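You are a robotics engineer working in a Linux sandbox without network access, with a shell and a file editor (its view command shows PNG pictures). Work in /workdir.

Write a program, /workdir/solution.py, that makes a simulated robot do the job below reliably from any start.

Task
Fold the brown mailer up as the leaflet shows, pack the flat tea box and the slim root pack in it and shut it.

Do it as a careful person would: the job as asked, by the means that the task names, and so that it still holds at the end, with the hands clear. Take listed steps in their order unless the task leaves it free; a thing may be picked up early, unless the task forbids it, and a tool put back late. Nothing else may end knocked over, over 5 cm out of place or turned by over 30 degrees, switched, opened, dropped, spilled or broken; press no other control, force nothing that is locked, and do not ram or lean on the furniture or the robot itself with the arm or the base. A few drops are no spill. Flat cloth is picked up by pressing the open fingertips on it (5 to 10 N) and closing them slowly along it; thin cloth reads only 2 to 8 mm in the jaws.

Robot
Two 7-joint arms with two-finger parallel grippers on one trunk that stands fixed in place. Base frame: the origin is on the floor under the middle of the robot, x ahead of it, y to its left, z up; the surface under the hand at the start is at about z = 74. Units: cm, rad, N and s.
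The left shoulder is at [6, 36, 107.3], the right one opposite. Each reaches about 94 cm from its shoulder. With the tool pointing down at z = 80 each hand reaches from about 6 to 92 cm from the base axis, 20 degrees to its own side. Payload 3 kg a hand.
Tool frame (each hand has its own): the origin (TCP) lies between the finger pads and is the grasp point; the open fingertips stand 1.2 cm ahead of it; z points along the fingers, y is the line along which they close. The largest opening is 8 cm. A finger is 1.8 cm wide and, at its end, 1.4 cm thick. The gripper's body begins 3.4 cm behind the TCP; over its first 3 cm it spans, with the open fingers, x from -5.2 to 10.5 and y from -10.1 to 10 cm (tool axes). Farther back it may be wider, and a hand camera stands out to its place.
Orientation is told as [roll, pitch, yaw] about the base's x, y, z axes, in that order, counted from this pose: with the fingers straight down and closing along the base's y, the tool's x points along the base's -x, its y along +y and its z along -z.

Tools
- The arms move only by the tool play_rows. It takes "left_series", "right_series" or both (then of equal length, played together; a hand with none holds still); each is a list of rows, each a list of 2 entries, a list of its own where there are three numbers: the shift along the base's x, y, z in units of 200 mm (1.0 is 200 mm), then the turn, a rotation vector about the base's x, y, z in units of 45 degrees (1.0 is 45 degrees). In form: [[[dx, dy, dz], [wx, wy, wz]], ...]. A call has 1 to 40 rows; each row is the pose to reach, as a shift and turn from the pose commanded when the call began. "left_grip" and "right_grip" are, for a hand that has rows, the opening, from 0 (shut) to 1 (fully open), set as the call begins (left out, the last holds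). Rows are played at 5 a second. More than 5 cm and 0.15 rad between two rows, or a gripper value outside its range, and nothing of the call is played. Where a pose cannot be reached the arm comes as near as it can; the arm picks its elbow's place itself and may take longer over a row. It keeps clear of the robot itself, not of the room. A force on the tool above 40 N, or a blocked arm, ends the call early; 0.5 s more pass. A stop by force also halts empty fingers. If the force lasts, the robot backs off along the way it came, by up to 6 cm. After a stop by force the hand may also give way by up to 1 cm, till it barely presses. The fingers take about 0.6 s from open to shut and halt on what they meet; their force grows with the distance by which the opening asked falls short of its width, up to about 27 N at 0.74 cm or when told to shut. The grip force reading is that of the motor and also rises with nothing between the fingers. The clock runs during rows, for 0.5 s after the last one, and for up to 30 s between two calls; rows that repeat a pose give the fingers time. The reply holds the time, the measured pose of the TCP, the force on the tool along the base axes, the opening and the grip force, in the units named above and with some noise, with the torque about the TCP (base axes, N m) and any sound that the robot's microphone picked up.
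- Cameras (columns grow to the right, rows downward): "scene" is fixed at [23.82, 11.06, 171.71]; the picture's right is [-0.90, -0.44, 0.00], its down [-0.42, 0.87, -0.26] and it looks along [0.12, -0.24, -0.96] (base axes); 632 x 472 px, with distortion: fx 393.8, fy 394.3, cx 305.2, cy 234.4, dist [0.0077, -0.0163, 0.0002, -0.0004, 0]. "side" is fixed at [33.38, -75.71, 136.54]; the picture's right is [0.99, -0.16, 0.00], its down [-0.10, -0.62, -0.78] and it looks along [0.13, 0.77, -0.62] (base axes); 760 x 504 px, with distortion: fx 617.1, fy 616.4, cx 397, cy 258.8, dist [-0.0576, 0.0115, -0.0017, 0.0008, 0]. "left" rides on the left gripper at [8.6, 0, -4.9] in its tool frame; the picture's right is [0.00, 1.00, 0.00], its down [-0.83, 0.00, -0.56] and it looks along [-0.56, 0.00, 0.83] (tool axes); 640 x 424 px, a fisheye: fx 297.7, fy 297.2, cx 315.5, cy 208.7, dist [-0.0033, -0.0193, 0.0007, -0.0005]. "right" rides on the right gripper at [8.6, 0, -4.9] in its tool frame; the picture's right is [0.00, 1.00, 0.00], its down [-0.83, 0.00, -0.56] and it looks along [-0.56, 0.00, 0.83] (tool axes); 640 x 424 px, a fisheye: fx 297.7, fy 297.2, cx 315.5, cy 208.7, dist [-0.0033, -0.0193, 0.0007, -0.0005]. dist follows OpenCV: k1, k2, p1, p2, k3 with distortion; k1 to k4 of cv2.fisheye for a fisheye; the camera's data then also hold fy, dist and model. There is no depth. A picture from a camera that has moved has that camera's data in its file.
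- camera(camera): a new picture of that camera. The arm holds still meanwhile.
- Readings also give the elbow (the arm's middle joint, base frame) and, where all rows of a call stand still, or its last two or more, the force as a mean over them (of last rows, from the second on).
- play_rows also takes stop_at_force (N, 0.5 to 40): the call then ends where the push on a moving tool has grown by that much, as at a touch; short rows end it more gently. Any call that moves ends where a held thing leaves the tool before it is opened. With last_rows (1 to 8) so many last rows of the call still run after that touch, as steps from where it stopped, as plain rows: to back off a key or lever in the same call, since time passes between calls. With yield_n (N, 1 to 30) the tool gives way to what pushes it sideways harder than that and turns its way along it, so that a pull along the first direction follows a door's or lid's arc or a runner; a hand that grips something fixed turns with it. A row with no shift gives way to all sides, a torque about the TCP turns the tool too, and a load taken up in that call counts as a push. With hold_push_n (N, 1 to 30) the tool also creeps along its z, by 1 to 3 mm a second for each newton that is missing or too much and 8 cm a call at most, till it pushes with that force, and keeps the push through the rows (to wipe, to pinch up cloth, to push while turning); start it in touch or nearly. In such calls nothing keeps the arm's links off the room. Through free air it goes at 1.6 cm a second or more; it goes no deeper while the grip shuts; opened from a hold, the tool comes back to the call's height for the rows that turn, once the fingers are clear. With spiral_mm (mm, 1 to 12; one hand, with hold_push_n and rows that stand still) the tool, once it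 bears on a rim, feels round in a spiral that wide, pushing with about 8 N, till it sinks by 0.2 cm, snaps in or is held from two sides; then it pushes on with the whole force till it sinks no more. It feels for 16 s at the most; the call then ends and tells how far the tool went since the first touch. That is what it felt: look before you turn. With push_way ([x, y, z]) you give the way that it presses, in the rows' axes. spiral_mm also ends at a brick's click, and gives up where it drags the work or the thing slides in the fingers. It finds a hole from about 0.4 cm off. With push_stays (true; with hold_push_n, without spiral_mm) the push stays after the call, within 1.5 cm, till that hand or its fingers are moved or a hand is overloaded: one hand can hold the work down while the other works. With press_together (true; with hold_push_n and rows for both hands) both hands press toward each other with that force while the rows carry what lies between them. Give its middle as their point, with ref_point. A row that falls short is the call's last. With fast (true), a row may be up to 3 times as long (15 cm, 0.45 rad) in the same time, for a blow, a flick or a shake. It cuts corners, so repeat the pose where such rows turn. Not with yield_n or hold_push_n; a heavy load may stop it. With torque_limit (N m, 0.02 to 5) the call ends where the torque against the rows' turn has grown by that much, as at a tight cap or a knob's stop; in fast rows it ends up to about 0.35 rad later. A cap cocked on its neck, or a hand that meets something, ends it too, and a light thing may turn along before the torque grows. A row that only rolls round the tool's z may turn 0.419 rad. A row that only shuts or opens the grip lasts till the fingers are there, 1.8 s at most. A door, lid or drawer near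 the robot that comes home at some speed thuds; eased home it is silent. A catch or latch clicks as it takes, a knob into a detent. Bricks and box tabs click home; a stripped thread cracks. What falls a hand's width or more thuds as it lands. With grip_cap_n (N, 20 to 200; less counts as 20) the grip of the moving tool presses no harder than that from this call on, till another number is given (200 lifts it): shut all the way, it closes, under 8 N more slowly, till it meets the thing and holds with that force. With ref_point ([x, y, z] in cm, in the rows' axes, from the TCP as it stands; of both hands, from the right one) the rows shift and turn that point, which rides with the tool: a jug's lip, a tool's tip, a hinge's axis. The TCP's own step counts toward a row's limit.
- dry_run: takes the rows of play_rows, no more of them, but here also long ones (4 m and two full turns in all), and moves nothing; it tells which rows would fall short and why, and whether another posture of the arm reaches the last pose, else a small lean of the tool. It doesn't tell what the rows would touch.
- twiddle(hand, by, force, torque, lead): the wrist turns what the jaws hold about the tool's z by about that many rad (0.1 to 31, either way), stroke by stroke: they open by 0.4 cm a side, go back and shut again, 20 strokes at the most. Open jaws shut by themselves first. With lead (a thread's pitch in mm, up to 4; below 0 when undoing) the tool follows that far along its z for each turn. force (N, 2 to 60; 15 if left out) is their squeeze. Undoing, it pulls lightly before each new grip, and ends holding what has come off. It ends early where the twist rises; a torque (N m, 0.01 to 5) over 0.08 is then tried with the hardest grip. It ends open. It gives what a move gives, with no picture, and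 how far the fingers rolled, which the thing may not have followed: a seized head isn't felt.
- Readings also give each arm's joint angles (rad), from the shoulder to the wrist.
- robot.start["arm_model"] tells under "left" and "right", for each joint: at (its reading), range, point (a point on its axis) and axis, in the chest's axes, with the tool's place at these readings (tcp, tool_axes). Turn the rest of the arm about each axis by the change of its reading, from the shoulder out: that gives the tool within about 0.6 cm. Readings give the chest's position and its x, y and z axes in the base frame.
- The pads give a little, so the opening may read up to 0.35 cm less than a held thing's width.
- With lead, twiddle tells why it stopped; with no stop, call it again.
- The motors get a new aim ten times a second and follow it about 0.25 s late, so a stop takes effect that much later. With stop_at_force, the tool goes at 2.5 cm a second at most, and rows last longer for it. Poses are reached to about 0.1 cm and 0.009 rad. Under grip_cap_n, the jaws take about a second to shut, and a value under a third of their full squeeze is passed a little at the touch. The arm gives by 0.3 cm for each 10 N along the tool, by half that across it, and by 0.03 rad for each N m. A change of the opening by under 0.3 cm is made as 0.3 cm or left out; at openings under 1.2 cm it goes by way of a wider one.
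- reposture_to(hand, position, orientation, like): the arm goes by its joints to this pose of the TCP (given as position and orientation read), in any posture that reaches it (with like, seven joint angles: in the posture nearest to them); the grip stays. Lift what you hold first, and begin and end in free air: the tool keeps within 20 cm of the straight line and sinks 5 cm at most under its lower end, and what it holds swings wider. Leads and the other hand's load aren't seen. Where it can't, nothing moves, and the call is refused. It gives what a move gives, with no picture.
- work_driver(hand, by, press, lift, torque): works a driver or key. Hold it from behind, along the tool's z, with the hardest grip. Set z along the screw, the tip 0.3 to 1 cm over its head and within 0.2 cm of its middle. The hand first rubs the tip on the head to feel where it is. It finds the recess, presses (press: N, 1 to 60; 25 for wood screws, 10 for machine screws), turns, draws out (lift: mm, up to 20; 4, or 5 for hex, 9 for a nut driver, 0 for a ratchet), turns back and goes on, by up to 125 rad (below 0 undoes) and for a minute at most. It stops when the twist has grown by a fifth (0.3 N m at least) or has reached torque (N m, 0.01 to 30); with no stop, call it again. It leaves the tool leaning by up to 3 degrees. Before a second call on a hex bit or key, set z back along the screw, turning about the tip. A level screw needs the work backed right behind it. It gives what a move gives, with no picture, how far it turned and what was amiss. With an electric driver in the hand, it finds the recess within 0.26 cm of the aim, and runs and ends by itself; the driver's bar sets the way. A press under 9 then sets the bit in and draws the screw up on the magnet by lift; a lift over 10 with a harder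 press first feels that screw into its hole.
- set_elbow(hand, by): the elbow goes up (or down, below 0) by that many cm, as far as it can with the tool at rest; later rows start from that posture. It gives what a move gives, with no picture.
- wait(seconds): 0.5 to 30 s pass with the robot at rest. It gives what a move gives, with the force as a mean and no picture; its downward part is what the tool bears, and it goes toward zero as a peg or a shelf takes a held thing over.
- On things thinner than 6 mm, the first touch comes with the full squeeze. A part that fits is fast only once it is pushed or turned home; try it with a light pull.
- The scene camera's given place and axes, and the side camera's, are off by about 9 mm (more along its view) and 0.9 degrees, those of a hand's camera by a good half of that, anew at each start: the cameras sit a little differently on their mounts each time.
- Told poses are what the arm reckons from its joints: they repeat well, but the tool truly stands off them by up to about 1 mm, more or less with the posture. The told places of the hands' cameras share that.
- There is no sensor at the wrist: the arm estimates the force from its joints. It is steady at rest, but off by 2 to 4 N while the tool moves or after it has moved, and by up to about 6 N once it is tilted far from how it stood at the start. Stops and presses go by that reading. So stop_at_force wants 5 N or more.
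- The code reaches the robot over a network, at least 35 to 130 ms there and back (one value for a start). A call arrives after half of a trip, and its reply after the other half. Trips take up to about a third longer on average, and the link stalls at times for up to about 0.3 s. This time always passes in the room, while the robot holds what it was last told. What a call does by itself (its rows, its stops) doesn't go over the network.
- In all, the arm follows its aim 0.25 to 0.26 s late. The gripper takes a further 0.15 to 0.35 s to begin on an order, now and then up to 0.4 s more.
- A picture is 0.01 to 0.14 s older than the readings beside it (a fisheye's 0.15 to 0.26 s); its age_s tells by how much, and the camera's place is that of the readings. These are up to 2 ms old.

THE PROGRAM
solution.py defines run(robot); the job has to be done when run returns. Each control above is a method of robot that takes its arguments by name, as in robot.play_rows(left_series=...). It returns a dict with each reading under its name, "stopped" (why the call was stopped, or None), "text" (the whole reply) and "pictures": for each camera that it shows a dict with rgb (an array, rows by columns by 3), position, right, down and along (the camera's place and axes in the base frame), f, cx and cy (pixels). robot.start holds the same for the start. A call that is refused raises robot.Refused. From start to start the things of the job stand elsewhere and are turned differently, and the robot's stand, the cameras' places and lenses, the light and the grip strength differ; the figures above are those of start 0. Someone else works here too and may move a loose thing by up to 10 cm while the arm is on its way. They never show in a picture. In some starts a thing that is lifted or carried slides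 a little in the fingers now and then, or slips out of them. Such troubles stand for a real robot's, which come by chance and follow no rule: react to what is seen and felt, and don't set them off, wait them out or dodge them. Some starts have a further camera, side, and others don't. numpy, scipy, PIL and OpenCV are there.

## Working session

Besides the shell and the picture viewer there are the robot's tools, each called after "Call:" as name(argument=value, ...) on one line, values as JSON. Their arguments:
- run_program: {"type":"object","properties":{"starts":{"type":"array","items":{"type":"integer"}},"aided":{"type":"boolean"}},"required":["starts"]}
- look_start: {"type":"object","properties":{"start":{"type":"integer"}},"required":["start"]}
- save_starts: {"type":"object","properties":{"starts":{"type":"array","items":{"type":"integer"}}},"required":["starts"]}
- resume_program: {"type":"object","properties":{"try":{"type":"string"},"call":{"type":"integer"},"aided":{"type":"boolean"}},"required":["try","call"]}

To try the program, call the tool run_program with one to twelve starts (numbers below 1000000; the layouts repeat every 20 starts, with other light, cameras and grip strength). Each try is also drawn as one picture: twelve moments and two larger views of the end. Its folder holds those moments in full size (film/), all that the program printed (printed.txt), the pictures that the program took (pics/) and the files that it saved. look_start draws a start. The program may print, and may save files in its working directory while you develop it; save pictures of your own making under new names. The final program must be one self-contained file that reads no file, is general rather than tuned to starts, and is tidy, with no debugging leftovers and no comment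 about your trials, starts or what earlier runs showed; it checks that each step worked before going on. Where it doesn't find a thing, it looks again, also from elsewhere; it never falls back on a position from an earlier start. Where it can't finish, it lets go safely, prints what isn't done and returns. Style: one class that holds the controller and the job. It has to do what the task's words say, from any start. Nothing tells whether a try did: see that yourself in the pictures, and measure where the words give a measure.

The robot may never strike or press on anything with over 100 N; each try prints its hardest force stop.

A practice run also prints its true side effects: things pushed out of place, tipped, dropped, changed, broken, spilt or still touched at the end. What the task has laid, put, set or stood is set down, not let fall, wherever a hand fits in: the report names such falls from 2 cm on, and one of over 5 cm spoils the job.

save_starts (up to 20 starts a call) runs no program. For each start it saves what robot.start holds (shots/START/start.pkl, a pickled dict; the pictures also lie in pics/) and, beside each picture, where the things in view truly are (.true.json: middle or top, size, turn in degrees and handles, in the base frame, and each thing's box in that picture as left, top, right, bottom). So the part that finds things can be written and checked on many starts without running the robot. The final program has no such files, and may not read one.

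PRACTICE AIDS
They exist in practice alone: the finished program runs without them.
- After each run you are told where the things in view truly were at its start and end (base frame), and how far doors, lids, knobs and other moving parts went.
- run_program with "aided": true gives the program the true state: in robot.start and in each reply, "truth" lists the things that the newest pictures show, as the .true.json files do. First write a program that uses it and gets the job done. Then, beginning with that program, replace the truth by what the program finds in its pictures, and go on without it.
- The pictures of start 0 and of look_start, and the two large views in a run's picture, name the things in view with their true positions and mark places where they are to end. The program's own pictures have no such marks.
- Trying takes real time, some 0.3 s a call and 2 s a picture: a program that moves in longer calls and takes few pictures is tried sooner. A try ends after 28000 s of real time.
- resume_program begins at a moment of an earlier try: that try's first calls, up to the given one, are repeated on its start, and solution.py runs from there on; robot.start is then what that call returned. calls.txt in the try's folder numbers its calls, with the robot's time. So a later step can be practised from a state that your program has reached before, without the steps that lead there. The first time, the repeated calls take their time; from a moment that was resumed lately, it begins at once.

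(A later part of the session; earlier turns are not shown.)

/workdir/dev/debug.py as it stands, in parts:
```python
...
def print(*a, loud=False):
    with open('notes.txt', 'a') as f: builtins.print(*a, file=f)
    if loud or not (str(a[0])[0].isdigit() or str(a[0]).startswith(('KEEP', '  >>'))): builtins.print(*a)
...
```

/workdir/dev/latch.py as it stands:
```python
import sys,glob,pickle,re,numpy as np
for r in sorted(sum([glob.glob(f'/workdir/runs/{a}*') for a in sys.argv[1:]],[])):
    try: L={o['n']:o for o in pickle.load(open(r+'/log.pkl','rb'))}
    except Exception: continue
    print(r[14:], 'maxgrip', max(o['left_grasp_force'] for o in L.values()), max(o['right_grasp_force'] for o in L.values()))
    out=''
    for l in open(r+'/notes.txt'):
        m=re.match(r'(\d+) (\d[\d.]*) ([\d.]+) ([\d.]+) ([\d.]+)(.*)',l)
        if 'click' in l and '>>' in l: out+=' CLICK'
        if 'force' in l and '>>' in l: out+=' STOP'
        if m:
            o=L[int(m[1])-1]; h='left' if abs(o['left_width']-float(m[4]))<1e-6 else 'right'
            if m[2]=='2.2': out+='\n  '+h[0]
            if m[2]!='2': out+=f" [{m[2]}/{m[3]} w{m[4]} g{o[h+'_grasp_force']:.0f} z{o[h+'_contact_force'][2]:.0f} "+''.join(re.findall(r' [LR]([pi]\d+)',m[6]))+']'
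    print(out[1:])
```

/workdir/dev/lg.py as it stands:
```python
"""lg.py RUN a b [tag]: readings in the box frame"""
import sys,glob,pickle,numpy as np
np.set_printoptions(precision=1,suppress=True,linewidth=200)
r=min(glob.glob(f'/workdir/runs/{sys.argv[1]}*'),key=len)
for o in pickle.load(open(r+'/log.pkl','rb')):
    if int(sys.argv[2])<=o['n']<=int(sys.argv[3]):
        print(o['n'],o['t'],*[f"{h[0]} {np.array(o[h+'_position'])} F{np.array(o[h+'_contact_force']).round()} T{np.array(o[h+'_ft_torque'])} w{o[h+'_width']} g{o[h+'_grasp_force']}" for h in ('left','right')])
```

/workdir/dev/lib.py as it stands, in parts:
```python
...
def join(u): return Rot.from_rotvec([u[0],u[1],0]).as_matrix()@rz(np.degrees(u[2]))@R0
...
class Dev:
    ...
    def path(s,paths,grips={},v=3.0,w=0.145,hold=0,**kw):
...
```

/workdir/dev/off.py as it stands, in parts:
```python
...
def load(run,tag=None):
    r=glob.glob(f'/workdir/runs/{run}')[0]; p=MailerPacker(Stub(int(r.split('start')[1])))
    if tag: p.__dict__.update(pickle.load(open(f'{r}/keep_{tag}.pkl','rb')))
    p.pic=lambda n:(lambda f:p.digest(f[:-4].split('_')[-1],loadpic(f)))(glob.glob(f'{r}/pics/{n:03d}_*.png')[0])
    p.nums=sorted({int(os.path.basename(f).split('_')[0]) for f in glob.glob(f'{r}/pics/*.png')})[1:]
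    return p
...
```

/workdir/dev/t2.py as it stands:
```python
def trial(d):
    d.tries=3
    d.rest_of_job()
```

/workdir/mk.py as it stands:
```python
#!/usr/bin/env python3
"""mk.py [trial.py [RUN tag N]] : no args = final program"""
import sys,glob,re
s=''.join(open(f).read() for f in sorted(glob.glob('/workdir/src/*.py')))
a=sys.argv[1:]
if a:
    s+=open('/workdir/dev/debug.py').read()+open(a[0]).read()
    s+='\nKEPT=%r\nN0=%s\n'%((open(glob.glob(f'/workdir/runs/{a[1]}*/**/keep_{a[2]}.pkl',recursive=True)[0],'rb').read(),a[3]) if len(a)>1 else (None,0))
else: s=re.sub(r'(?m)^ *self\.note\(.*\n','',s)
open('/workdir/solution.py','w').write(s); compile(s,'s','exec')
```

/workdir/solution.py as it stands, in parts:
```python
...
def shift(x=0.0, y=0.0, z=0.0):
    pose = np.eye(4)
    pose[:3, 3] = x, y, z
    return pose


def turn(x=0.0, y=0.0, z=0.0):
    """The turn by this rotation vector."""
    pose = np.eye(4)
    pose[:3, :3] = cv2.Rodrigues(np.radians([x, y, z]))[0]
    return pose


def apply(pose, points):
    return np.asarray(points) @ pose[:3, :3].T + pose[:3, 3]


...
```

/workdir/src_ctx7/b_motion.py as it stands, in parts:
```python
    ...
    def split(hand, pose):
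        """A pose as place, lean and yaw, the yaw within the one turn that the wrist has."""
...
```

```bash
cd /workdir && for r in 071 072 073 074 075 076 077; do python3 dev/latch.py $r 2>/dev/null; done | cut -c1-520; dev/nt 078_start1 ' span' 45;  dev/nt 078_start16 ' span' 30; dev/nt 078_start12 ' span' 18
```

```text
071_start13 maxgrip 24.7 24.8
  l [2.2/2 w2.3 g2 z5 i61] [1.5/2 w1.87 g9 z4 p86i79] [1.1/2 w1.09 g2 z-2 p71i107] [1.1/1.15 w1.13 g2 z10 ] [0.6/2 w0.94 g11 z-6 ] [0.6/1.15 w0.94 g11 z8 p76i105] CLICK
  r [2.2/2 w2.34 g2 z2 i61] [1.5/2 w1.79 g7 z4 p82i85] [1.1/2 w1.29 g7 z4 p72i102] [1.1/1.15 w1.29 g7 z12 i104] [0.6/2 w0.94 g10 z-2 p70i110] [0.6/1.15 w0.94 g9 z7 p79i101] CLICK
071_start19 maxgrip 20.7 20.6
  r [2.2/2 w2.31 g2 z2 i63] [1.5/2 w2.04 g11 z4 p90i73] [1.1/2 w1.56 g10 z3 p77i93] [1.1/1.15 w1.56 g11 z17 p75i96] [0.6/2 w0.92 g13 z-2 p70i110] CLICK [0.6/1.15 w0.95 g12 z13 p80i100]
  l [2.2/2 w2.35 g2 z4 i58] [1.5/2 w2.07 g12 z5 p92i71] [1.1/2 w1.9 g16 z4 p87i78] [1.1/1.15 w1.87 g16 z25 p85i80] [0.6/2 w1.77 g14 z4 p82i85] [0.6/1.15 w1.73 g14 z23 p80i88]
071_start2 maxgrip 26.6 26.6
  r [2.2/2 w2.28 g4 z5 i61] [1.5/2 w1.84 g14 z8 p85i80] [1.1/2 w1.38 g0 z0 p70i107] STOP
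071_start3 maxgrip 33.4 33.4
STOP
071_start6 maxgrip 26.7 26.6
  l [2.2/2 w1.9 g17 z-1 p85i79] [1.5/2 w1.88 g16 z6 ] [1.1/2 w1.43 g0 z1 p77i102] CLICK [1.1/1.15 w1.07 g0 z9 p82i97]
  r [2.2/2 w2.33 g7 z4 i59] [1.5/2 w1.77 g13 z4 p82i86] CLICK [1.1/2 w0.97 g1 z1 i99] [1.1/1.15 w1.07 g0 z7 p87i92]
071_start9 maxgrip 28.9 26.9
STOP
072_start3 maxgrip 33.5 33.5
[19/16 w52 g33 z0 ] [22/16 w54 g33 z1 ] [25/16 w55 g32 z2 ]
073_start3 maxgrip 33.7 33.6
[19/16 w52 g33 z1 ] [22/16 w54 g33 z0 ] [25/16 w55 g33 z1 ]
074_start19 maxgrip 0.2 20.7
STOP STOP
075_start19 maxgrip 0.1 20.4
STOP
076_start19 maxgrip 0.1 20.4

077_start19 maxgrip 20.3 20.4
  l [2.2/1.9 w2.24 g1 z0 p84i79] [1.5/1.9 w1.02 g1 z0 p78i102] [0/2 w0.95 g20 z0 p80] CLICK [0.6/2 w0.95 g8 z0 ] [0.6/1.15 w0.95 g8 z11 i99]
134 span f86 b85 Rbe81 Fl(-1,-0,14)
137 over Rfe91 Rbe90 Ro90 Rp70 Ri18 Fl(-1,0,15)
139 down Rp98 Ri41 Fl(-0,-0,15)
 >> 140 301.8 ['stopped in row 6 (right hand): the held thing left the tool
141 2.2 1.9 2.19 77.35 b83 Ro89 Rp81 Ri82
143 1.5 1.9 1.55 77.22 b79 Rp74 Ri98 Fl(-3,-2,15)
145 0 2 0.91 77.24 Rp68 Ri112 Fl(-3,-3,15)
147 0.6 2 0.91 77.24 Ro90 Fl(-3,-3,16)
149 0.6 1.15 0.93 77.14 Rp75 Ri106 Fl(-3,-3,15) Fr(4,-3,21)
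151 0 2 0.91 77.13 Fl(-3,-4,15)
153 0.6 2 0.93 77.15 Fl(-3,-3,16)
155 0.6 1.15 0.93 77.12 Fl(-3,-3,15) Fr(5,-4,22)
157 0 2 0.91 77.14 Fl(-3,-3,16)
159 0.6 2 0.94 77.14 Fl(-3,-4,16)
161 0.6 1.15 0.94 77.11 Fl(-3,-3,15) Fr(7,-2,18)
163 2 1.6 2.03 76.81 Ri103 Fl(-2,-4,16)
 >> 164 323.8 ['heard: click']
165 2 0.9 2.03 76.7 Rp80 Ri99 Fl(-2,-1,16) Fr(3,-3,16)
177 measured 2 0.006 89 86 -68 72 83 83 89 81 91 f88 b88
KEEP 3 177 341.2
183 ear Lfe156
185 rest Lfe88
188 ear l-76 Lbe155
190 rest Lbe88
193 tipped tilt16
197 hem tilt1 Lo15 Lp14 Li24
199 up tilt2 b83 Lbe90 Lo90 Lp-4 Li-1 Fr(1,-0,12)
204 rest tilt2 b89 Lbe88 Lo48 Lp1 Li7
207 over Lfe91 Lbe91 Lo90 Lp70 Li16
209 down tilt1 Lp99 Li39
211 2.2 1.9 2.34 77.29 Lfe89 Lbe89 Li60
213 1.5 1.9 1.63 77.35 Lp76 Li93 Fl(1,-1,7)
215 0 2 0.91 77.32 Lp70 Li110
217 0.6 2 0.93 77.32
 >> 218 421.6 ['heard: click']
219 0.6 1.15 0.94 77.14 Lp81 Li99 Fl(-2,-2,20)
221 2 1.6 2.05 76.8 Li97
223 2 0.9 2.05 76.59 Lp90 Li90 Fl(-1,-2,11)
235 measured 2 0.003 90 88 -73 72 89 90 88 84 90
KEEP 4 235 443.1
237 tea box 0.86 42.5 -28.5 18
239 tea box 0.92 42.5 -28.75 18
241 track 0.96 [0. 0. 0.] tea(28.7,-5.8,0.8,-78,t0) roo(-28.0,-0.8,0.8,-44,t0)
245 track 0.91 [0. 0. 0.] tea(-0.0,0.1,8.6,-1,t0)
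247 low 4.83 tilt1 tea(0.0,0.2,2.8,-1,t0)
260 measured 2 0.012 90 89 -74 72 l-74 tea(0.1,0.2,1.1,-0,t0)
147 span l-76 Rbe82 Fl(-3,-1,13)
150 over Rfe90 Rbe90 Ro90 Rp67 Ri19 Fl(-3,-1,14)
152 down Rp99 Ri40 Fl(-3,-1,14)
154 2.2 1.9 2.27 77.35 Ri62 Fl(-3,-1,14)
 >> 155 319.2 ['stopped in row 5 (right hand): the held thing left the tool
156 1.5 1.9 1.53 77.34 b80 Rp75 Ri97
158 0 2 0.91 77.31 Rp69 Ri111 Fl(-5,-1,12)
160 0.6 2 0.92 77.31 Fl(-5,-1,12)
162 0.6 1.15 0.94 77.18 Rp79 Ri101 Fl(-5,-1,12) Fr(5,-1,22)
 >> 163 326.6 ['heard: click']
164 0 2 0.94 77.17 b82 Fl(-5,-2,12)
166 0.6 2 0.94 77.19 Fl(-5,-2,12)
168 0.6 1.15 0.94 77.16 Fl(-5,-1,12) Fr(5,-1,18)
170 2 1.6 2.04 76.85 Ri99 Fl(-5,-2,12)
172 2 0.9 2.04 76.57 Rp89 Ri90 Fl(-5,-2,12) Fr(0,-1,11)
184 measured 2 0.005 89 86 -73 71 83 90 88 84 90 f88 b88 l-74
KEEP 3 184 352.2
190 ear Lfe154
192 rest Lfe87
195 ear Lbe157
197 rest b90 Lbe89
200 tipped tilt16 b88
204 hem tilt2 Lo15 Lp14 Li24
206 up tilt3 b84 Lfe90 Lo90 Lp-4 Li-1 Fr(3,1,12)
211 rest tilt2 b88 Lfe87 Lo48 Lp1 Li7
214 over Lfe92 Lbe92 Lo90 Lp72 Li16
216 down Lfe90 Lbe90 Lp99 Li37
218 2.2 1.9 2.31 77.36 Li61 Fl(-3,-1,7)
220 1.5 1.9 1.72 77.36 Lp78 Li90
222 0 2 0.92 77.36 Lp70 Li110
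224 0.6 2 0.94 77.36
136 span l-81 Rbe83 Fl(-1,-3,11)
139 over Rfe90 Rbe90 Ro90 Rp66 Ri19 Fl(-2,-4,11)
141 down Rp99 Ri40 Fl(-2,-3,11)
143 2.2 1.9 2.3 77.43 Ri61 Fl(-1,-3,11) Fr(-5,1,7)
145 1.5 1.9 1.76 77.44 Ro89 Rp82 Ri85 Fl(-1,-3,11) Fr(-4,1,7)
147 0 2 0.92 77.45 Rp72 Ri108 Fl(-1,-3,12) Fr(0,-1,8)
149 0.6 2 0.92 77.45 Fl(-1,-3,12)
 >> 150 305.0 ['heard: click']
151 0.6 1.15 0.95 76.93 Rp83 Ri98 Fl(-1,-3,11) Fr(2,1,16)
153 2 1.6 2.04 76.85 Fl(-1,-3,11)
155 2 0.9 2.04 76.57 Rp90 Ri90 Fl(-1,-3,11) Fr(0,-0,11)
167 measured 2 0.005 88 86 -73 71 84 84 89 84 90 l-75
KEEP 3 167 327.7
173 ear f90 Lfe156
175 rest Lfe88
178 ear Lbe154
180 rest Lbe87
183 tipped e(0.41,-0.00,-0.3) tilt15
187 hem tilt2 Lo13 Lp14 Li25
```

```bash
cd /workdir && ls runs/078_start10 runs/078_start10/pics | head -20; cat runs/078_start10/printed.txt | head -20; sed -n 170,176p runs/078_start10/calls.txt | cut -c1-200; python3 - <<'E'
import json,glob
f=sorted(glob.glob('/workdir/runs/078_start10/pics/*.true.json'))
print(len(f))
if f:
    for t in json.load(open(f[-1])): 
        if 'left' in t['name']: print(t)
E
```

```text
runs/078_start10:
calls.txt
film
film.png
keep_0.pkl
keep_1.pkl
keep_2.pkl
log.pkl
notes.txt
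pics
printed.txt
solution.py

runs/078_start10/pics:
000_left.json
000_left.png
000_right.json
000_right.png
000_scene.json
000_scene.png
lock the left wall: the card is not between the fingers
lock the left wall: the tab did not click home
lock the left wall: the tab did not click home
EXC ['rest_of_job:1152', 'see_through:1147', 'see_through:1070', 'attempt:1052', 'act:1145'] ValueError: no retry lock the left wall
170 355.5 s camera
171 357.9 s play_rows
172 357.9 s camera
173 360.2 s play_rows
174 360.2 s camera
175 361.8 s play_rows
176 361.9 s camera
0
```

```bash
cd /workdir && dev/nt 078_start9 'KEEP 1' 30;  python3 - <<'E'
import pickle,numpy as np
np.set_printoptions(precision=2,suppress=True,linewidth=200)
for r,a,b in (('078_start9',60,80),):
  for o in pickle.load(open(f'/workdir/runs/{r}/log.pkl','rb')):
    if a<=o['n']<=b: print(o['n'],np.array(o['right_position']).round(),np.array(o['right_joint angles']),np.array(o['right_contact_force']).round())
E
./mk.py dev/t2.py && time python3 dev/post.py 2>&1 | grep -v hull
```

```text
KEEP 1 59 111.5
67 offer tilt16 f52
72 creased e(-0.05,-1.00,0.0) tilt35 f88 b-7 l-95 t127
 >> 73 153.2 ['right hand out of reach, approached as far as the arm can: row 14 (row 14: joint 1 at its end (1 is at the shoulder); short by 1.0 cm and 0.087 r
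fold the back wall and the tuck flap: there is nothing to hold down
78 trouble tilt1 f76 b10 l-18 t93 Fr(-2,-2,8)
88 measured 2 0.032 69 1 5 19 tilt8 b2 l-24 t72
96 offer tilt16 f52 l-31
 >> 99 208.0 ["stopped in row 1 (right hand): the arm was blocked (arm near the robot's body)
fold the back wall and the tuck flap: an arm was held up
103 trouble tilt10 f88 l-29 t58
111 measured 2 0.010 69 15 -23 48 tilt10 f78
 >> 113 235.3 ['stopped in row 4 (left hand): the force on the tool passed its limit at 69 N (the readings are from after the stop)
fold the back wall and the tuck flap: an arm was held up
114 trouble tilt10
121 measured 2 0.006 68 19 -31 51 tilt10
EXC ['rest_of_job:1152', 'see_through:1147', 'see_through:1070', 'attempt:1052', 'act:1145'] ValueError: no retry fold the back wall and the tuck flap
60 [26. -1. 83.] [-1.   -0.21  2.14  2.76 -0.11  0.22 -0.16] [ 0. -0.  0.]
61 [27. -1. 77.] [-1.43 -0.41  2.6   2.71  0.11  0.04 -0.32] [-1. -0. -0.]
62 [27. -1. 77.] [-1.43 -0.41  2.6   2.71  0.11  0.04 -0.32] [-1. -0. -0.]
63 [27. -1. 91.] [ 0.09 -0.29  1.07  2.77  0.02  0.45 -0.29] [-0.  0. -2.]
64 [ 39. -17.  92.] [ 1.6  -0.96 -1.42  2.98  0.79 -0.07 -3.63] [-2. -0. -2.]
65 [ 39. -17.  92.] [ 1.6  -0.95 -1.42  2.98  0.79 -0.06 -3.63] [-1. -0. -0.]
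68 [ 39. -17.  92.] [ 1.6  -0.95 -1.42  2.98  0.79 -0.06 -3.63] [-0. -1. -0.]
69 [ 39. -17.  92.] [ 1.6  -0.95 -1.42  2.98  0.79 -0.06 -3.63] [-0. -1.  0.]
70 [ 39. -17.  84.] [ 2.   -0.72 -1.77  2.94  0.32 -0.23 -3.16] [-0. -2.  0.]
71 [ 39. -17.  84.] [ 2.01 -0.69 -1.76  2.94  0.34 -0.21 -3.14] [ 1. -4. -1.]
73 [ 39. -16.  78.] [ 2.85 -0.43 -2.32  2.78  0.56 -0.15 -3.03] [-0.  2. -0.]
74 [ 39. -16.  78.] [ 2.87 -0.42 -2.33  2.78  0.57 -0.15 -3.03] [-2. -0. -0.]
75 [ 39. -17.  84.] [ 2.36 -0.17 -1.81  2.85  0.66  0.07 -3.04] [-2.  0. -1.]
76 [ 38. -11.  77.] [ 1.83  0.62 -0.96  2.61  2.05  0.59 -2.27] [-1. -1.  0.]
77 [ 38. -11.  76.] [ 1.8   0.67 -0.93  2.59  2.09  0.62 -2.29] [-2. -1.  8.]
79 [ 38. -11.  76.] [ 1.8   0.67 -0.93  2.59  2.09  0.62 -2.29] [-2. -1.  8.]
80 [ 38. -11.  76.] [ 1.8   0.67 -0.93  2.59  2.09  0.62 -2.29] [-2. -1.  7.]
time 808.7 calls 294
crease_lid:650 l lim x9 3:-0.00/2 7:-0.00/2 10:-0.00/2
crease_lid:650 r lim x12 0:-0.00/2 1:-0.00/2 2:-0.00/2
fold_ear:702 l lim x1 3:0.07/4
fold_ear:702 r lim x1 4:0.05/4
fold_ear:703 l lim x1 3:0.08/4
fold_ear:703 r lim x1 4:0.06/4
roll_wall:770 r lim x1 9:0.09/2
roll_wall:773 r lim x1 9:0.08/2
pick_up:877 l lim x1 6:0.08/4
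pick_up:884 l lim x1 6:0.08/4
carry_in:901 l lim x1 6:0.08/4
hold_rim:976 l lim x1 16:0.10/2
real	0m17.717s
user	0m30.461s
sys	0m0.543s
```

```bash
cd /workdir && cat > dev/j2.py <<'E'
"""j2.py RUNprefix..: per step: min j2, and the least margin to a joint limit"""
import sys,glob,pickle,re,numpy as np
M=pickle.load(open('/workdir/shots/0/start.pkl','rb'))['arm_model']
for a in sys.argv[1:]:
  for r in sorted(glob.glob(f'/workdir/runs/{a}*')):
    try: L=pickle.load(open(r+'/log.pkl','rb'))
    except Exception: continue
    K=[int(l.split()[2]) for l in open(r+'/notes.txt') if l.startswith('KEEP')]
    for h in ('left','right'):
        J=M[h]['joints'] if isinstance(M[h],dict) else M[h]; R=np.array([j['range'] for j in J])
        q=np.array([o[h+'_joint angles'] for o in L]); st=np.searchsorted(K,[o['n'] for o in L]); m=np.minimum(q-R[:,0],R[:,1]-q); out=''
        for s in sorted(set(st)):
            z=st==s; t=''
            if q[z,1].min()<.35: t+=f' j2={q[z,1].min():.1f}'
            for j in range(7):
                if m[z,j].min()<.13: t+=f' m{j+1}:{m[z,j].min():.2f}'
            if t: out+=f' [{s}{t}]'
        print(r[14:],h[0],out)
E
python3 dev/j2.py 063 071 078; python3 - <<'E'
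import pickle,numpy as np
np.set_printoptions(precision=2,suppress=True,linewidth=200)
M=pickle.load(open('/workdir/shots/0/start.pkl','rb'))['arm_model']; print([j['range'] for j in M['right']['joints']])
N,E,Q,_=pickle.load(open('/tmp/post.pkl','rb'))
l=N.index(9); last=None
for i,e in enumerate(E[l]):
    if i+1<len(E[l]) and E[l][i+1][0]!=e[0] and e[0].startswith(('crease_lid','fold_back','turn_sq')) and 'right' in e[3]: print(e[0],e[1]['right'][0].round(),Q['right'][i,l,0])
E
```

```text
Traceback (most recent call last):
  File "/workdir/dev/j2.py", line 10, in <module>
    J=M[h]['joints'] if isinstance(M[h],dict) else M[h]; R=np.array([j['range'] for j in J])
      ~~~~^^^^^^^^^^
KeyError: 'joints'
Traceback (most recent call last):
  File "<stdin>", line 3, in <module>
KeyError: 'joints'
```

```bash
cd /workdir && python3 - <<'E'
import pickle,numpy as np
np.set_printoptions(precision=2,suppress=True,linewidth=200)
M=pickle.load(open('/workdir/shots/0/start.pkl','rb'))['arm_model']; print(M['right'].keys(), M['right']['range'], M['right']['axis'][0])
N,E,Q,_=pickle.load(open('/tmp/post.pkl','rb'))
l=N.index(9); last=None
for i,e in enumerate(E[l]):
    if i+1<len(E[l]) and E[l][i+1][0]!=e[0] and e[0].startswith(('crease_lid','fold_back','turn_sq')) and 'right' in e[3]: print(e[0],e[1]['right'][0].round(),Q['right'][i,l,0])
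E
sed -i "s/J=M\[h\]\['joints'\] if isinstance(M\[h\],dict) else M\[h\]; R=np.array(\[j\['range'\] for j in J\])/R=np.array(M[h]['range'])/" dev/j2.py; python3 dev/j2.py 063 071 078
```

```text
dict_keys(['at', 'range', 'point', 'axis', 'slides', 'tcp', 'tool_axes']) [[-2.86234, 2.86234], [-1.72788, 1.72788], [-2.86234, 2.86234], [0.10472, 3.03687], [-2.86234, 2.86234], [-0.57596, 3.12414], [-3.64774, 2.07694]] [0.0, 0.0, 1.0]
crease_lid:640 [27. -2. 77.] [-0.08  0.59  0.94  2.58 -1.49  0.6   0.72]
crease_lid:641 [26. -2. 91.] [-0.94  0.39  1.96  2.71 -0.99  0.73  0.39]
crease_lid:644 [ 37. -16.  92.] [-1.6   1.22  1.18  2.89 -1.65  0.17 -1.8 ]
crease_lid:650 [ 37. -16.  85.] [-1.43  1.24  1.16  2.78 -1.87  0.47 -1.52]
crease_lid:653 [ 38. -14.  77.] [-1.08  1.18  1.17  2.64 -1.79  0.83 -1.33]
crease_lid:659 [ 37. -16.  83.] [-1.23  1.1   1.37  2.74 -1.59  0.85 -1.43]
fold_back:669 [ 36. -10.  75.] [-1.    1.33  1.05  2.59 -2.06  0.73  0.38]
fold_back:678 [ 36. -10.  85.] [-1.15  1.19  1.35  2.73 -1.73  0.76  0.29]
turn_square:683 [ 40. -15.  78.] [-1.09  1.46  1.28  2.45 -1.35  1.22 -1.67]
turn_square:684 [35. -4. 78.] [-0.92  1.52  1.2   2.57 -1.99  1.    0.28]
063_start0 l  [0 j2=-0.3] [2 j2=0.1]
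063_start0 r  [0 j2=-0.3] [2 j2=0.3] [3 j2=-0.3]
063_start14 l  [0 j2=-0.3] [2 j2=0.2]
063_start14 r  [0 j2=-0.3] [2 j2=0.3]
063_start3 l  [0 j2=-0.3]
063_start3 r  [0 j2=-0.3]
063_start7 l  [0 j2=-0.3] [2 j2=0.2] [3 j2=-0.3]
063_start7 r  [0 j2=-0.4] [2 j2=-1.2]
071_start13 l  [0 j2=-0.3] [2 j2=0.3]
071_start13 r  [0 j2=-0.3]
071_start19 l  [0 j2=-0.3]
071_start19 r  [0 j2=-0.3] [2 j2=-0.4]
071_start2 l  [0 j2=-0.3]
071_start2 r  [0 j2=-0.3] [2 j2=-0.4]
071_start3 l  [0 j2=-0.3]
071_start3 r  [0 j2=-0.3]
071_start6 l  [0 j2=-0.3] [2 j2=0.3] [3 j2=-0.6 m4:0.10] [4 m6:0.02] [5 m4:0.01]
071_start6 r  [0 j2=-0.3] [1 j2=-0.8] [2 j2=-1.2 m1:0.12] [4 j2=-0.3]
071_start9 l  [0 j2=-0.3]
071_start9 r  [0 j2=-0.3]
078_start1 l  [0 j2=-0.3]
078_start1 r  [0 j2=-0.3] [2 j2=-0.3]
078_start10 l  [0 j2=-0.3] [2 j2=-0.4] [3 j2=-0.3]
078_start10 r  [0 j2=-0.3]
078_start12 l  [0 j2=-0.3]
078_start12 r  [0 j2=-0.3] [2 j2=-0.4]
078_start16 l  [0 j2=-0.3] [1 j2=0.3]
078_start16 r  [0 j2=-0.3] [2 j2=-0.4]
078_start4 l  [0 j2=-0.3]
078_start4 r  [0 j2=-0.3] [2 j2=0.3] [3 m4:0.00]
078_start9 l  [0 j2=-0.3] [2 j2=-0.3]
078_start9 r  [0 j2=-0.3] [1 j2=0.3] [2 j2=-1.0 m1:-0.00 m4:0.02 m7:0.02]
```

```bash
cd /workdir && cat > dev/jt.py <<'E'
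"""jt.py RUN hand a b: joints"""
import sys,glob,pickle,numpy as np
np.set_printoptions(precision=1,suppress=True,linewidth=200)
r=min(glob.glob(f'/workdir/runs/{sys.argv[1]}*'),key=len); h={'l':'left','r':'right'}[sys.argv[2]]; last=0
for o in pickle.load(open(r+'/log.pkl','rb')):
    q=np.array(o[h+'_joint angles'])
    if int(sys.argv[3])<=o['n']<=int(sys.argv[4]) and np.abs(q-last).max()>.25: last=q; print(o['n'],np.array(o[h+'_position']).round().astype(int),q,round(o[h+'_elbow'][2]))
E
python3 dev/jt.py 078_start9 r 30 62; echo; python3 dev/jt.py 078_start12 r 30 135; echo; python3 dev/jt.py 078_start12 l 30 135; echo; python3 dev/jt.py 078_start4 r 88 105; grep -A3 'KEEP 2' runs/078_start4/notes.txt | cut -c1-250
```

```text
30 [ 42 -13  75] [-0.8  1.   1.1  2.4 -1.5  0.9  1.6] 120
32 [ 42 -12  99] [-1.2  0.9  1.9  2.5 -1.   1.2  1.4] 128
33 [ 47 -40 101] [-1.7  1.4  1.9  2.5 -1.2  1.7 -0.6] 114
35 [ 47 -40 101] [-1.8  1.1  1.9  2.5 -1.   1.4 -0.7] 123
40 [21  6 79] [ 0.3  0.6  1.   2.4 -1.4  0.9 -0.6] 131
51 [20  5 85] [ 0.1  0.3  1.1  2.6 -1.1  0.7 -0.3] 136
55 [ 47 -40 101] [-1.9  1.   1.9  2.5 -1.   1.3 -0.8] 126
60 [26 -1 83] [-1.  -0.2  2.1  2.8 -0.1  0.2 -0.2] 137
61 [27 -1 77] [-1.4 -0.4  2.6  2.7  0.1  0.  -0.3] 134

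30 [ 47 -31  75] [-1.3  1.1  1.1  2.5 -1.6  0.9  1.2] 120
31 [ 53 -22  75] [-1.   1.2  1.1  2.2 -1.5  1.   1.3] 117
32 [ 53 -22  99] [-1.3  1.   1.7  2.3 -1.   1.3  1.1] 126
33 [ 47 -40 101] [-1.7  1.4  1.9  2.5 -1.2  1.6 -0.6] 116
41 [ 45 -10  76] [-0.5  1.   1.   2.1 -0.6  1.1  0.9] 120
53 [ 47 -40 101] [-1.9  1.1  1.9  2.5 -1.   1.4 -0.7] 124
65 [ 44 -30  99] [-2.   1.5  1.5  2.7 -0.3  0.9  0. ] 110
70 [ 44 -16  85] [-1.1  0.6  1.3  2.7 -0.   0.1  0.1] 131
73 [ 44 -21  77] [-0.1  0.3  0.3  2.7 -0.3  0.1  0.5] 134
79 [ 44 -11  85] [-0.6  0.3  1.   2.6 -0.1  0.2  0.5] 136
82 [ 44 -15  78] [-0.4  0.5  0.7  2.7 -0.2 -0.   0.4] 131
83 [ 44 -17  84] [-0.6  0.2  1.   2.7 -0.1  0.3  0.4] 137
85 [ 44 -18  92] [-0.7 -0.3  1.2  2.7  0.8  0.7 -0.2] 138
87 [ 47 -40 101] [-0.7 -0.4  0.6  2.6  0.3  0.9 -1.7] 139
89 [ 47 -40 101] [-1.9  1.1  1.9  2.5 -1.   1.4 -0.7] 123
101 [ 36 -15  86] [-1.2  1.   1.5  2.8 -1.4  0.9 -0. ] 124
102 [43 -7 78] [-0.7  1.1  1.2  2.4 -1.5  0.9  0.1] 117
106 [ 52 -17  86] [-1.2  1.2  1.3  2.5 -1.6  0.6 -0.3] 117
107 [47 -7 78] [-0.8  1.3  1.2  2.3 -1.6  1.   0. ] 115
109 [ 46 -14  77] [-1.1  1.2  1.1  2.5 -2.1  0.7  0.1] 114
111 [ 43 -22  85] [-1.6  1.4  1.2  2.7 -1.4  0.7  0.9] 111
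116 [ 43 -17  79] [-1.3  1.4  1.1  2.6 -1.7  0.6  1.2] 109
118 [44 -9 84] [-0.8  1.1  1.4  2.4 -1.4  1.1  1.5] 120
120 [ 44 -14  83] [-1.2  1.3  1.3  2.6 -1.6  0.7  1.3] 113
125 [48 -9 81] [-0.8  1.3  1.3  2.3 -1.5  1.1 -0.1] 115

30 [ 61 -12  75] [ 0.1  1.4  1.   1.3 -1.2  1.1  1.1] 110
31 [55  0 75] [-0.3  1.1  1.   1.9 -1.3  0.9  1.2] 116
32 [55  0 99] [-0.5  0.9  1.4  1.9 -0.9  1.3  1.1] 127
33 [ 47  40 101] [-1.8  1.3  1.9  2.5 -1.1  1.6 -0.7] 118
40 [ 31 -14  79] [ 0.1  1.   1.1  2.1 -1.7  1.1 -1. ] 121
51 [ 30 -13  85] [-0.1  0.9  1.3  2.2 -1.5  1.1 -0.6] 124
55 [ 47  40 101] [-1.8  1.2  1.9  2.5 -1.1  1.5 -0.7] 122
60 [37 -8 83] [-0.2  0.9  1.2  2.2 -1.4  1.   0.2] 124
64 [47  5 92] [-1.1  1.5  1.3  2.5 -1.4  0.4 -2. ] 108
70 [47  5 84] [-0.9  1.2  1.1  2.4 -1.4  0.3 -1.9] 117
73 [47  3 77] [-0.5  1.   1.   2.2 -1.4  0.6 -1.7] 120
76 [45 -1 76] [-0.3  0.9  0.8  2.2 -1.3  0.2 -0. ] 123
86 [45  0 85] [-0.5  0.8  1.1  2.4 -1.   0.4 -0.2] 127
87 [ 47  40 101] [-2.   0.9  2.   2.5 -0.9  1.2 -0.8] 129
94 [51  4 84] [-0.6  1.4  1.4  1.9 -1.1  1.4 -1.9] 110
97 [40  1 78] [-0.7  1.2  1.1  2.4 -1.7  0.6  0. ] 116
132 [44  5 83] [-0.9  1.2  1.2  2.4 -1.6  0.5 -0.3] 115

88 [ 47 -40 101] [-2.   0.9  2.   2.5 -0.9  1.3 -0.8] 129
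101 [ 33 -24  88] [-2.   0.6  2.   3.  -0.9  0.5 -0.5] 136
105 [ 32 -24  96] [-2.1  1.   2.3  3.  -0.8  1.  -0.5] 130
KEEP 2 93 190.6
100 measured 2 0.002 88 69 -67 71 e(-0.04,-0.09,0.2) tilt1 f87 b71
  >> 101 212.4 ["right hand out of reach, approached as far as the arm can: row 9 (row 9: the arm would meet the robot's body; short by 0.6 cm and 0.0 rad)"]
lock the right wall: an arm was held up
```

```bash
cd /workdir && grep -H "passed its limit" runs/0{6,7}*/notes.txt | cut -c1-150; for r in 078_start16 071_start9 063_start3; do n=$(grep -m1 "passed its limit" runs/$r/notes.txt | awk '{print $2}'); echo $r; python3 dev/lg.py $r $((n-3)) $n; done
```

```text
runs/063_start3/notes.txt:  >> 31 58.5 ['stopped in row 14 (left hand): the force on the tool passed its limit at 40 N (the readings are from after th
runs/067_start0/notes.txt:  >> 282 545.9 ['stopped in row 18 (right hand): the force on the tool passed its limit at 40 N (the readings are from after
runs/071_start2/notes.txt:  >> 148 306.3 ['stopped in row 2 (left hand): the force on the tool passed its limit at 40 N (the readings are from after t
runs/071_start3/notes.txt:  >> 80 174.0 ['stopped in row 8 (right hand): the force on the tool passed its limit at 41 N (the readings are from after t
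runs/071_start9/notes.txt:  >> 32 54.9 ['stopped in row 9 (right hand): the force on the tool passed its limit at 46 N (the readings are from after th
runs/074_start19/notes.txt:  >> 242 456.8 ['stopped in row 18 (left hand): the force on the tool passed its limit at 50 N (the readings are from after
runs/074_start19/notes.txt:  >> 257 488.8 ['stopped in row 18 (left hand): the force on the tool passed its limit at 47 N (the readings are from after
runs/075_start19/notes.txt:  >> 245 458.4 ['stopped in row 7 (left hand): the force on the tool passed its limit at 47 N (the readings are from after 
runs/078_start16/notes.txt:  >> 31 55.4 ['stopped in row 12 (left hand): the force on the tool passed its limit at 40 N (the readings are from after t
runs/078_start4/notes.txt:  >> 77 158.4 ['stopped in row 5 (left hand): the force on the tool passed its limit at 40 N (the readings are from after th
runs/078_start9/notes.txt:  >> 113 235.3 ['stopped in row 4 (left hand): the force on the tool passed its limit at 69 N (the readings are from after t
078_start16
29 50.8 l [46.4 11.3 76.5] F[-1.  0.  0.] T[-0.1 -0.1  0. ] w0.0 g26.6 r [ 51.  -11.8  76.4] F[-0.  0.  1.] T[ 0.  -0.   0.2] w0.0 g27.5
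30 52.4 l [46.4 11.3 75.3] F[-0.  1.  2.] T[-0.1  0.   0.1] w0.0 g27.0 r [ 51.  -11.9  75.2] F[-1. -1.  0.] T[ 0.2 -0.1  0.2] w0.0 g27.4
31 55.4 l [48.1  8.3 75.3] F[-2.  0. -1.] T[-0.1 -0.3  0.1] w0.0 g3.8 r [ 47.5 -14.2  75.2] F[-1.  0.  1.] T[ 0.1 -0.2 -0. ] w0.0 g27.2
071_start9
30 50.9 l [52.5  8.2 76.5] F[ 1. -1.  1.] T[-0.   0.1  0.1] w0.0 g28.9 r [ 41.7 -12.7  76.4] F[ 0. -1.  0.] T[-0.1 -0.1  0.2] w0.0 g26.5
31 52.5 l [52.5  8.2 75.3] F[1. 1. 1.] T[-0.1  0.1  0.2] w0.0 g28.4 r [ 41.8 -12.7  75.3] F[ 1. -2.  0.] T[-0.   0.1  0.2] w0.0 g26.9
32 54.9 l [49.   5.4 75.4] F[3. 5. 3.] T[0.  0.  0.1] w0.0 g28.5 r [ 39.2 -14.9  75.4] F[-2. -6. -1.] T[0.1 0.1 0. ] w0.94 g0.0
063_start3
29 53.6 l [42.  21.3 76.4] F[ 1. -0. -3.] T[ 0.   0.2 -0.1] w0.0 g25.2 r [64.5 13.7 76.5] F[-1.  2. -0.] T[-0.4 -0.2  0.1] w0.0 g24.9
30 55.2 l [42.1 21.3 75.3] F[ 2. -2. -1.] T[0.1 0.3 0.2] w0.0 g25.4 r [64.5 13.7 75.3] F[-0.  1.  1.] T[-0.2 -0.1  0.1] w0.0 g24.9
31 58.5 l [39.1 26.5 75.3] F[-4. -0. -3.] T[ 0.1  0.2 -0. ] w0.71 g1.2 r [59.4 17.7 75.3] F[ 5. -1.  0.] T[-0.2 -0.1  0. ] w0.0 g25.3
```

```bash
cd /workdir && python3 - <<'E'
import pickle,glob,numpy as np
for r in sorted(glob.glob('runs/0[4-7]*')):
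    try: L=pickle.load(open(r+'/log.pkl','rb'))
    except Exception: continue
    s=''
    for o in L:
        if isinstance(o,dict) and 'left_position' in o and o['left_position'][2]<75.6 and o['right_position'][2]<75.6:
            s+=f" | {o.get('n')} {o['left_position'][2]:.2f}/{o['left_contact_force'][2]:.0f} {o['right_position'][2]:.2f}/{o['right_contact_force'][2]:.0f}"+('STOP' if o['stopped'] else '')
    if s: print(r[5:],s[:200])
E
dev/nt 078_start4 'KEEP 1' 12; python3 dev/lg.py 078_start4 74 79
```

```text
047_start14  | 21 75.25/2 75.29/1 | 22 75.27/1 75.27/1
047_start3  | 21 75.28/-1 75.31/1 | 22 75.30/-1 75.31/-1
048_start14  | 29 75.32/0 75.30/1 | 30 75.34/2 75.30/1
048_start15  | 29 75.29/-1 75.28/0 | 30 75.28/-1 75.28/1
049_start18  | 25 75.34/0 75.32/2 | 26 75.31/3 75.31/1
049_start5  | 25 75.25/0 75.33/2 | 26 75.23/0 75.34/0
049_start7  | 25 75.34/2 75.32/0 | 26 75.36/-0 75.31/0
051_start18  | 25 75.26/3 75.25/2 | 26 75.34/1 75.30/3
051_start7  | 27 75.31/0 75.27/0 | 28 75.34/-0 75.28/1
054_start18  | 30 75.29/3 75.24/1 | 31 75.30/2 75.28/1
054_start7  | 30 75.36/4 75.29/-1 | 31 75.34/3 75.34/1
063_start0  | 30 75.28/0 75.32/-0 | 31 75.30/-1 75.30/-0
063_start14  | 30 75.28/1 75.26/1 | 31 75.34/1 75.32/1 | 32 75.31/2 75.32/1
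063_start3  | 30 75.28/-1 75.30/1 | 31 75.28/-3 75.28/0STOP | 33 75.30/-2 75.30/-0
063_start7  | 30 75.34/3 75.31/-1 | 31 75.32/3 75.30/1
064_start3  | 32 75.28/-2 75.25/0 | 34 75.30/-3 75.35/-0 | 36 75.28/-2 75.34/0 | 38 75.27/-2 75.28/0 | 40 75.29/-1 75.33/1 | 42 75.29/-3 75.30/-1 | 44 75.30/-2 75.31/-1 | 46 75.28/-0 75.27/-1 | 48 75.28/-0 75.31
071_start13  | 30 75.28/-1 75.29/1 | 31 75.25/-1 75.28/-2
071_start19  | 30 75.27/-0 75.26/1 | 31 75.33/-0 75.27/-0
071_start2  | 30 75.25/1 75.32/1 | 31 75.23/0 75.33/1
071_start3  | 30 75.35/-1 75.26/1 | 31 75.30/-2 75.31/-0 | 32 75.32/-2 75.29/-0
071_start6  | 30 75.26/2 75.35/-0 | 31 75.25/-0 75.32/-1
071_start9  | 31 75.33/1 75.27/0 | 32 75.36/3 75.37/-1STOP | 34 75.33/2 75.24/3
078_start1  | 30 75.23/-1 75.21/1 | 31 75.29/0 75.26/1
078_start10  | 30 75.24/-0 75.35/1 | 31 75.30/-1 75.33/-0 | 32 75.25/0 75.33/-1
078_start12  | 30 75.21/2 75.29/-0 | 31 75.25/-1 75.29/1
078_start16  | 30 75.26/2 75.24/0 | 31 75.28/-1 75.24/1STOP | 43 75.34/-0 75.33/1 | 44 75.26/-1 75.34/2
078_start4  | 30 75.25/1 75.28/1 | 31 75.25/0 75.25/0
078_start9  | 30 75.29/2 75.32/-1 | 31 75.31/-0 75.34/-1
KEEP 1 59 108.2
67 offer tilt16 f52
72 creased e(-0.13,-0.96,0.2) tilt35 f88 b-7 l-94 t127
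 >> 77 158.4 ['stopped in row 5 (left hand): the force on the tool passed its limit at 40 N (the readings are from after the stop)
78 press -0.59 f79 b7 l-10 t89 Fl(3,-3,17)
81 driven b138 l-109 t47 Lbe-8 Rbe-8 Fl(2,-6,18) Fr(-1,5,4)
93 measured 2 0.003 78 73 -68 73 b74 l-68 t70 Lbe-1 Rbe-1
KEEP 2 93 190.6
100 measured 2 0.002 88 69 -67 71 tilt1 f87 b71
 >> 101 212.4 ["right hand out of reach, approached as far as the arm can: row 9 (row 9: the arm would meet the robot's body; short by 0.6 cm and 0.0 rad)"]
lock the right wall: an arm was held up
102 trouble tilt1
111 measured 2 0.002 79 70 -66 71 1 -1 -1 1 2 f79
74 151.8 l [45.6 11.2 77.2] F[ 0.  0. -1.] T[-0.  -0.1 -0.1] w2.96 g0.1 r [ 41.4 -13.4  77.3] F[-1.  1.  0.] T[ 0.  -0.2  0.1] w0.28 g45.0
75 152.8 l [45.5 12.5 83.1] F[ 1. -0. -2.] T[ 0.1 -0.1  0. ] w2.96 g0.0 r [ 41.4 -13.4  77.3] F[-2.  1.  0.] T[ 0.1 -0.5  0.1] w0.28 g44.8
76 156.9 l [43.   7.2 76.4] F[-1.  0. -1.] T[-0.  -0.3  0.1] w0.0 g35.1 r [ 41.4 -13.4  77.3] F[-2.  1. -0.] T[ 0.1 -0.2  0. ] w0.28 g45.2
77 158.4 l [43.   7.3 75.9] F[-2.  2.  6.] T[-0.2 -0.1  0.2] w0.16 g3.7 r [ 41.4 -13.5  77.3] F[-1. -2. -1.] T[-0.1 -0.4  0. ] w0.28 g44.8
78 159.9 l [43.   7.2 75.8] F[-2.  3. 17.] T[-0.1 -0.2  0.2] w0.0 g0.3 r [ 41.4 -13.5  77.4] F[-2. -1. -2.] T[0.1 0.2 0.1] w0.28 g44.7
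79 168.5 l [43.   7.4 75.7] F[-2.  6. 17.] T[-0.2 -0.1  0.2] w0.0 g0.4 r [41.5 -2.9 85.2] F[-0. -6.  4.] T[ 0.   0.1 -0. ] w0.28 g45.5
```

```bash
cd /workdir && python3 - <<'E'
import pickle,glob,numpy as np,sys
sys.path.insert(0,'.')
from solution import *
for r,h,p in (('078_start16','l',(48.1,8.3)),('071_start9','r',(39.2,-14.9)),('063_start3','l',(39.1,26.5))):
    k=pickle.load(open(f'runs/{r}/keep_0.pkl','rb')); s=k['state']
    box=shift(s['x'],s['y'],74)@turn(z=s['yaw'])
    builtins.print(r,apply(np.linalg.inv(k['bench']),[*p,74]),apply(np.linalg.inv(box),[*p,74]),k['bench'][0,3],np.degrees(np.arctan2(k['bench'][1,0],k['bench'][0,0])),s['yaw'])
E
grep -h "stopped in row" runs/078_start16/notes.txt runs/071_start9/notes.txt runs/063_start3/notes.txt; rm -f notes.txt
```

```text
078_start16 [-10.61  19.59   0.  ] [-8.62 12.34  0.  ] 27.424296535782506 -96.57491553183105 -77.70591261352149
071_start9 [13.14 17.56  0.  ] [15.02 10.17  0.  ] 23.11125684515897 -95.98957328471663 -118.49409030756392
063_start3 [-25.9    8.33   0.  ] [-16.15  15.36   0.  ] 32.94546074986764 -85.24911475410056 -18.383262357301827
  >> 31 55.4 ['stopped in row 12 (left hand): the force on the tool passed its limit at 40 N (the readings are from after the stop); the commanded pose is now the me']
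  >> 155 319.2 ['stopped in row 5 (right hand): the held thing left the tool; the commanded pose is now the measured one']
  >> 32 54.9 ['stopped in row 9 (right hand): the force on the tool passed its limit at 46 N (the readings are from after the stop); the commanded pose is now the me']
  >> 31 58.5 ['stopped in row 14 (left hand): the force on the tool passed its limit at 40 N (the readings are from after the stop); the commanded pose is now the me']
```

```bash
cd /workdir && cat > dev/st.py <<'E'
"""st.py RUNprefixes tags keys : last known angles at tagged notes"""
import sys,glob,re
for a in sys.argv[1].split(','):
  for r in sorted(glob.glob(f'/workdir/runs/{a}*')):
    S={}; out=''
    try: T=open(r+'/notes.txt').read().split('\n')
    except OSError: continue
    for l in T:
        w=l.split()
        if len(w)<2 or not w[0].isdigit(): continue
        for t in w[2:]:
            m=re.fullmatch(r'([A-Za-z]+)(-?\d+)',t)
            if m: S[m[1]]=m[2]
        if w[1] in sys.argv[2].split(','): out+=f' [{w[1]} '+' '.join(k+S.get(k,'?') for k in sys.argv[3].split(','))+''.join(' '+t for t in w if t[0]=='F' and len(sys.argv)>4)+']'
    if out: print(r[14:],out)
E
python3 dev/st.py 059,063,071,078 drag,span,down,1.5 f,b | cut -c1-110
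```

```text
063_start0  [drag f88 b88] [span f88 b86] [down f88 b86] [1.5 f88 b86] [down f88 b89] [1.5 f88 b89]
063_start14  [drag f88 b88] [span f88 b88] [down f88 b88] [1.5 f88 b88] [down f88 b88] [1.5 f88 b88]
063_start7  [drag f86 b89] [span f88 b89] [down f88 b89] [1.5 f88 b89] [down f88 b88] [1.5 f88 b88]
071_start13  [drag f87 b88] [span f87 b86] [down f87 b86] [1.5 f87 b86] [down f89 b89] [1.5 f89 b89]
071_start19  [drag f88 b87] [span f86 b86] [down f86 b86] [1.5 f86 b86] [down f88 b89] [1.5 f88 b89]
071_start2  [drag f87 b88] [span f86 b87] [down f86 b87] [1.5 f86 b87]
071_start6  [drag f88 b88] [span f88 b85] [down f88 b85] [1.5 f88 b85] [down f88 b89] [1.5 f88 b89]
078_start1  [drag f88 b88] [span f86 b85] [down f86 b85] [1.5 f86 b79] [down f88 b89] [1.5 f88 b89]
078_start10  [drag f88 b85] [span f86 b84] [down f86 b84] [1.5 f82 b80] [down f89 b78] [1.5 f89 b78]
078_start12  [drag f88 b88] [span f88 b88] [down f88 b88] [1.5 f88 b88] [down f90 b88] [1.5 f90 b88]
078_start16  [drag f86 b87] [span f86 b87] [down f86 b87] [1.5 f86 b80] [down f88 b88] [1.5 f88 b88]
```

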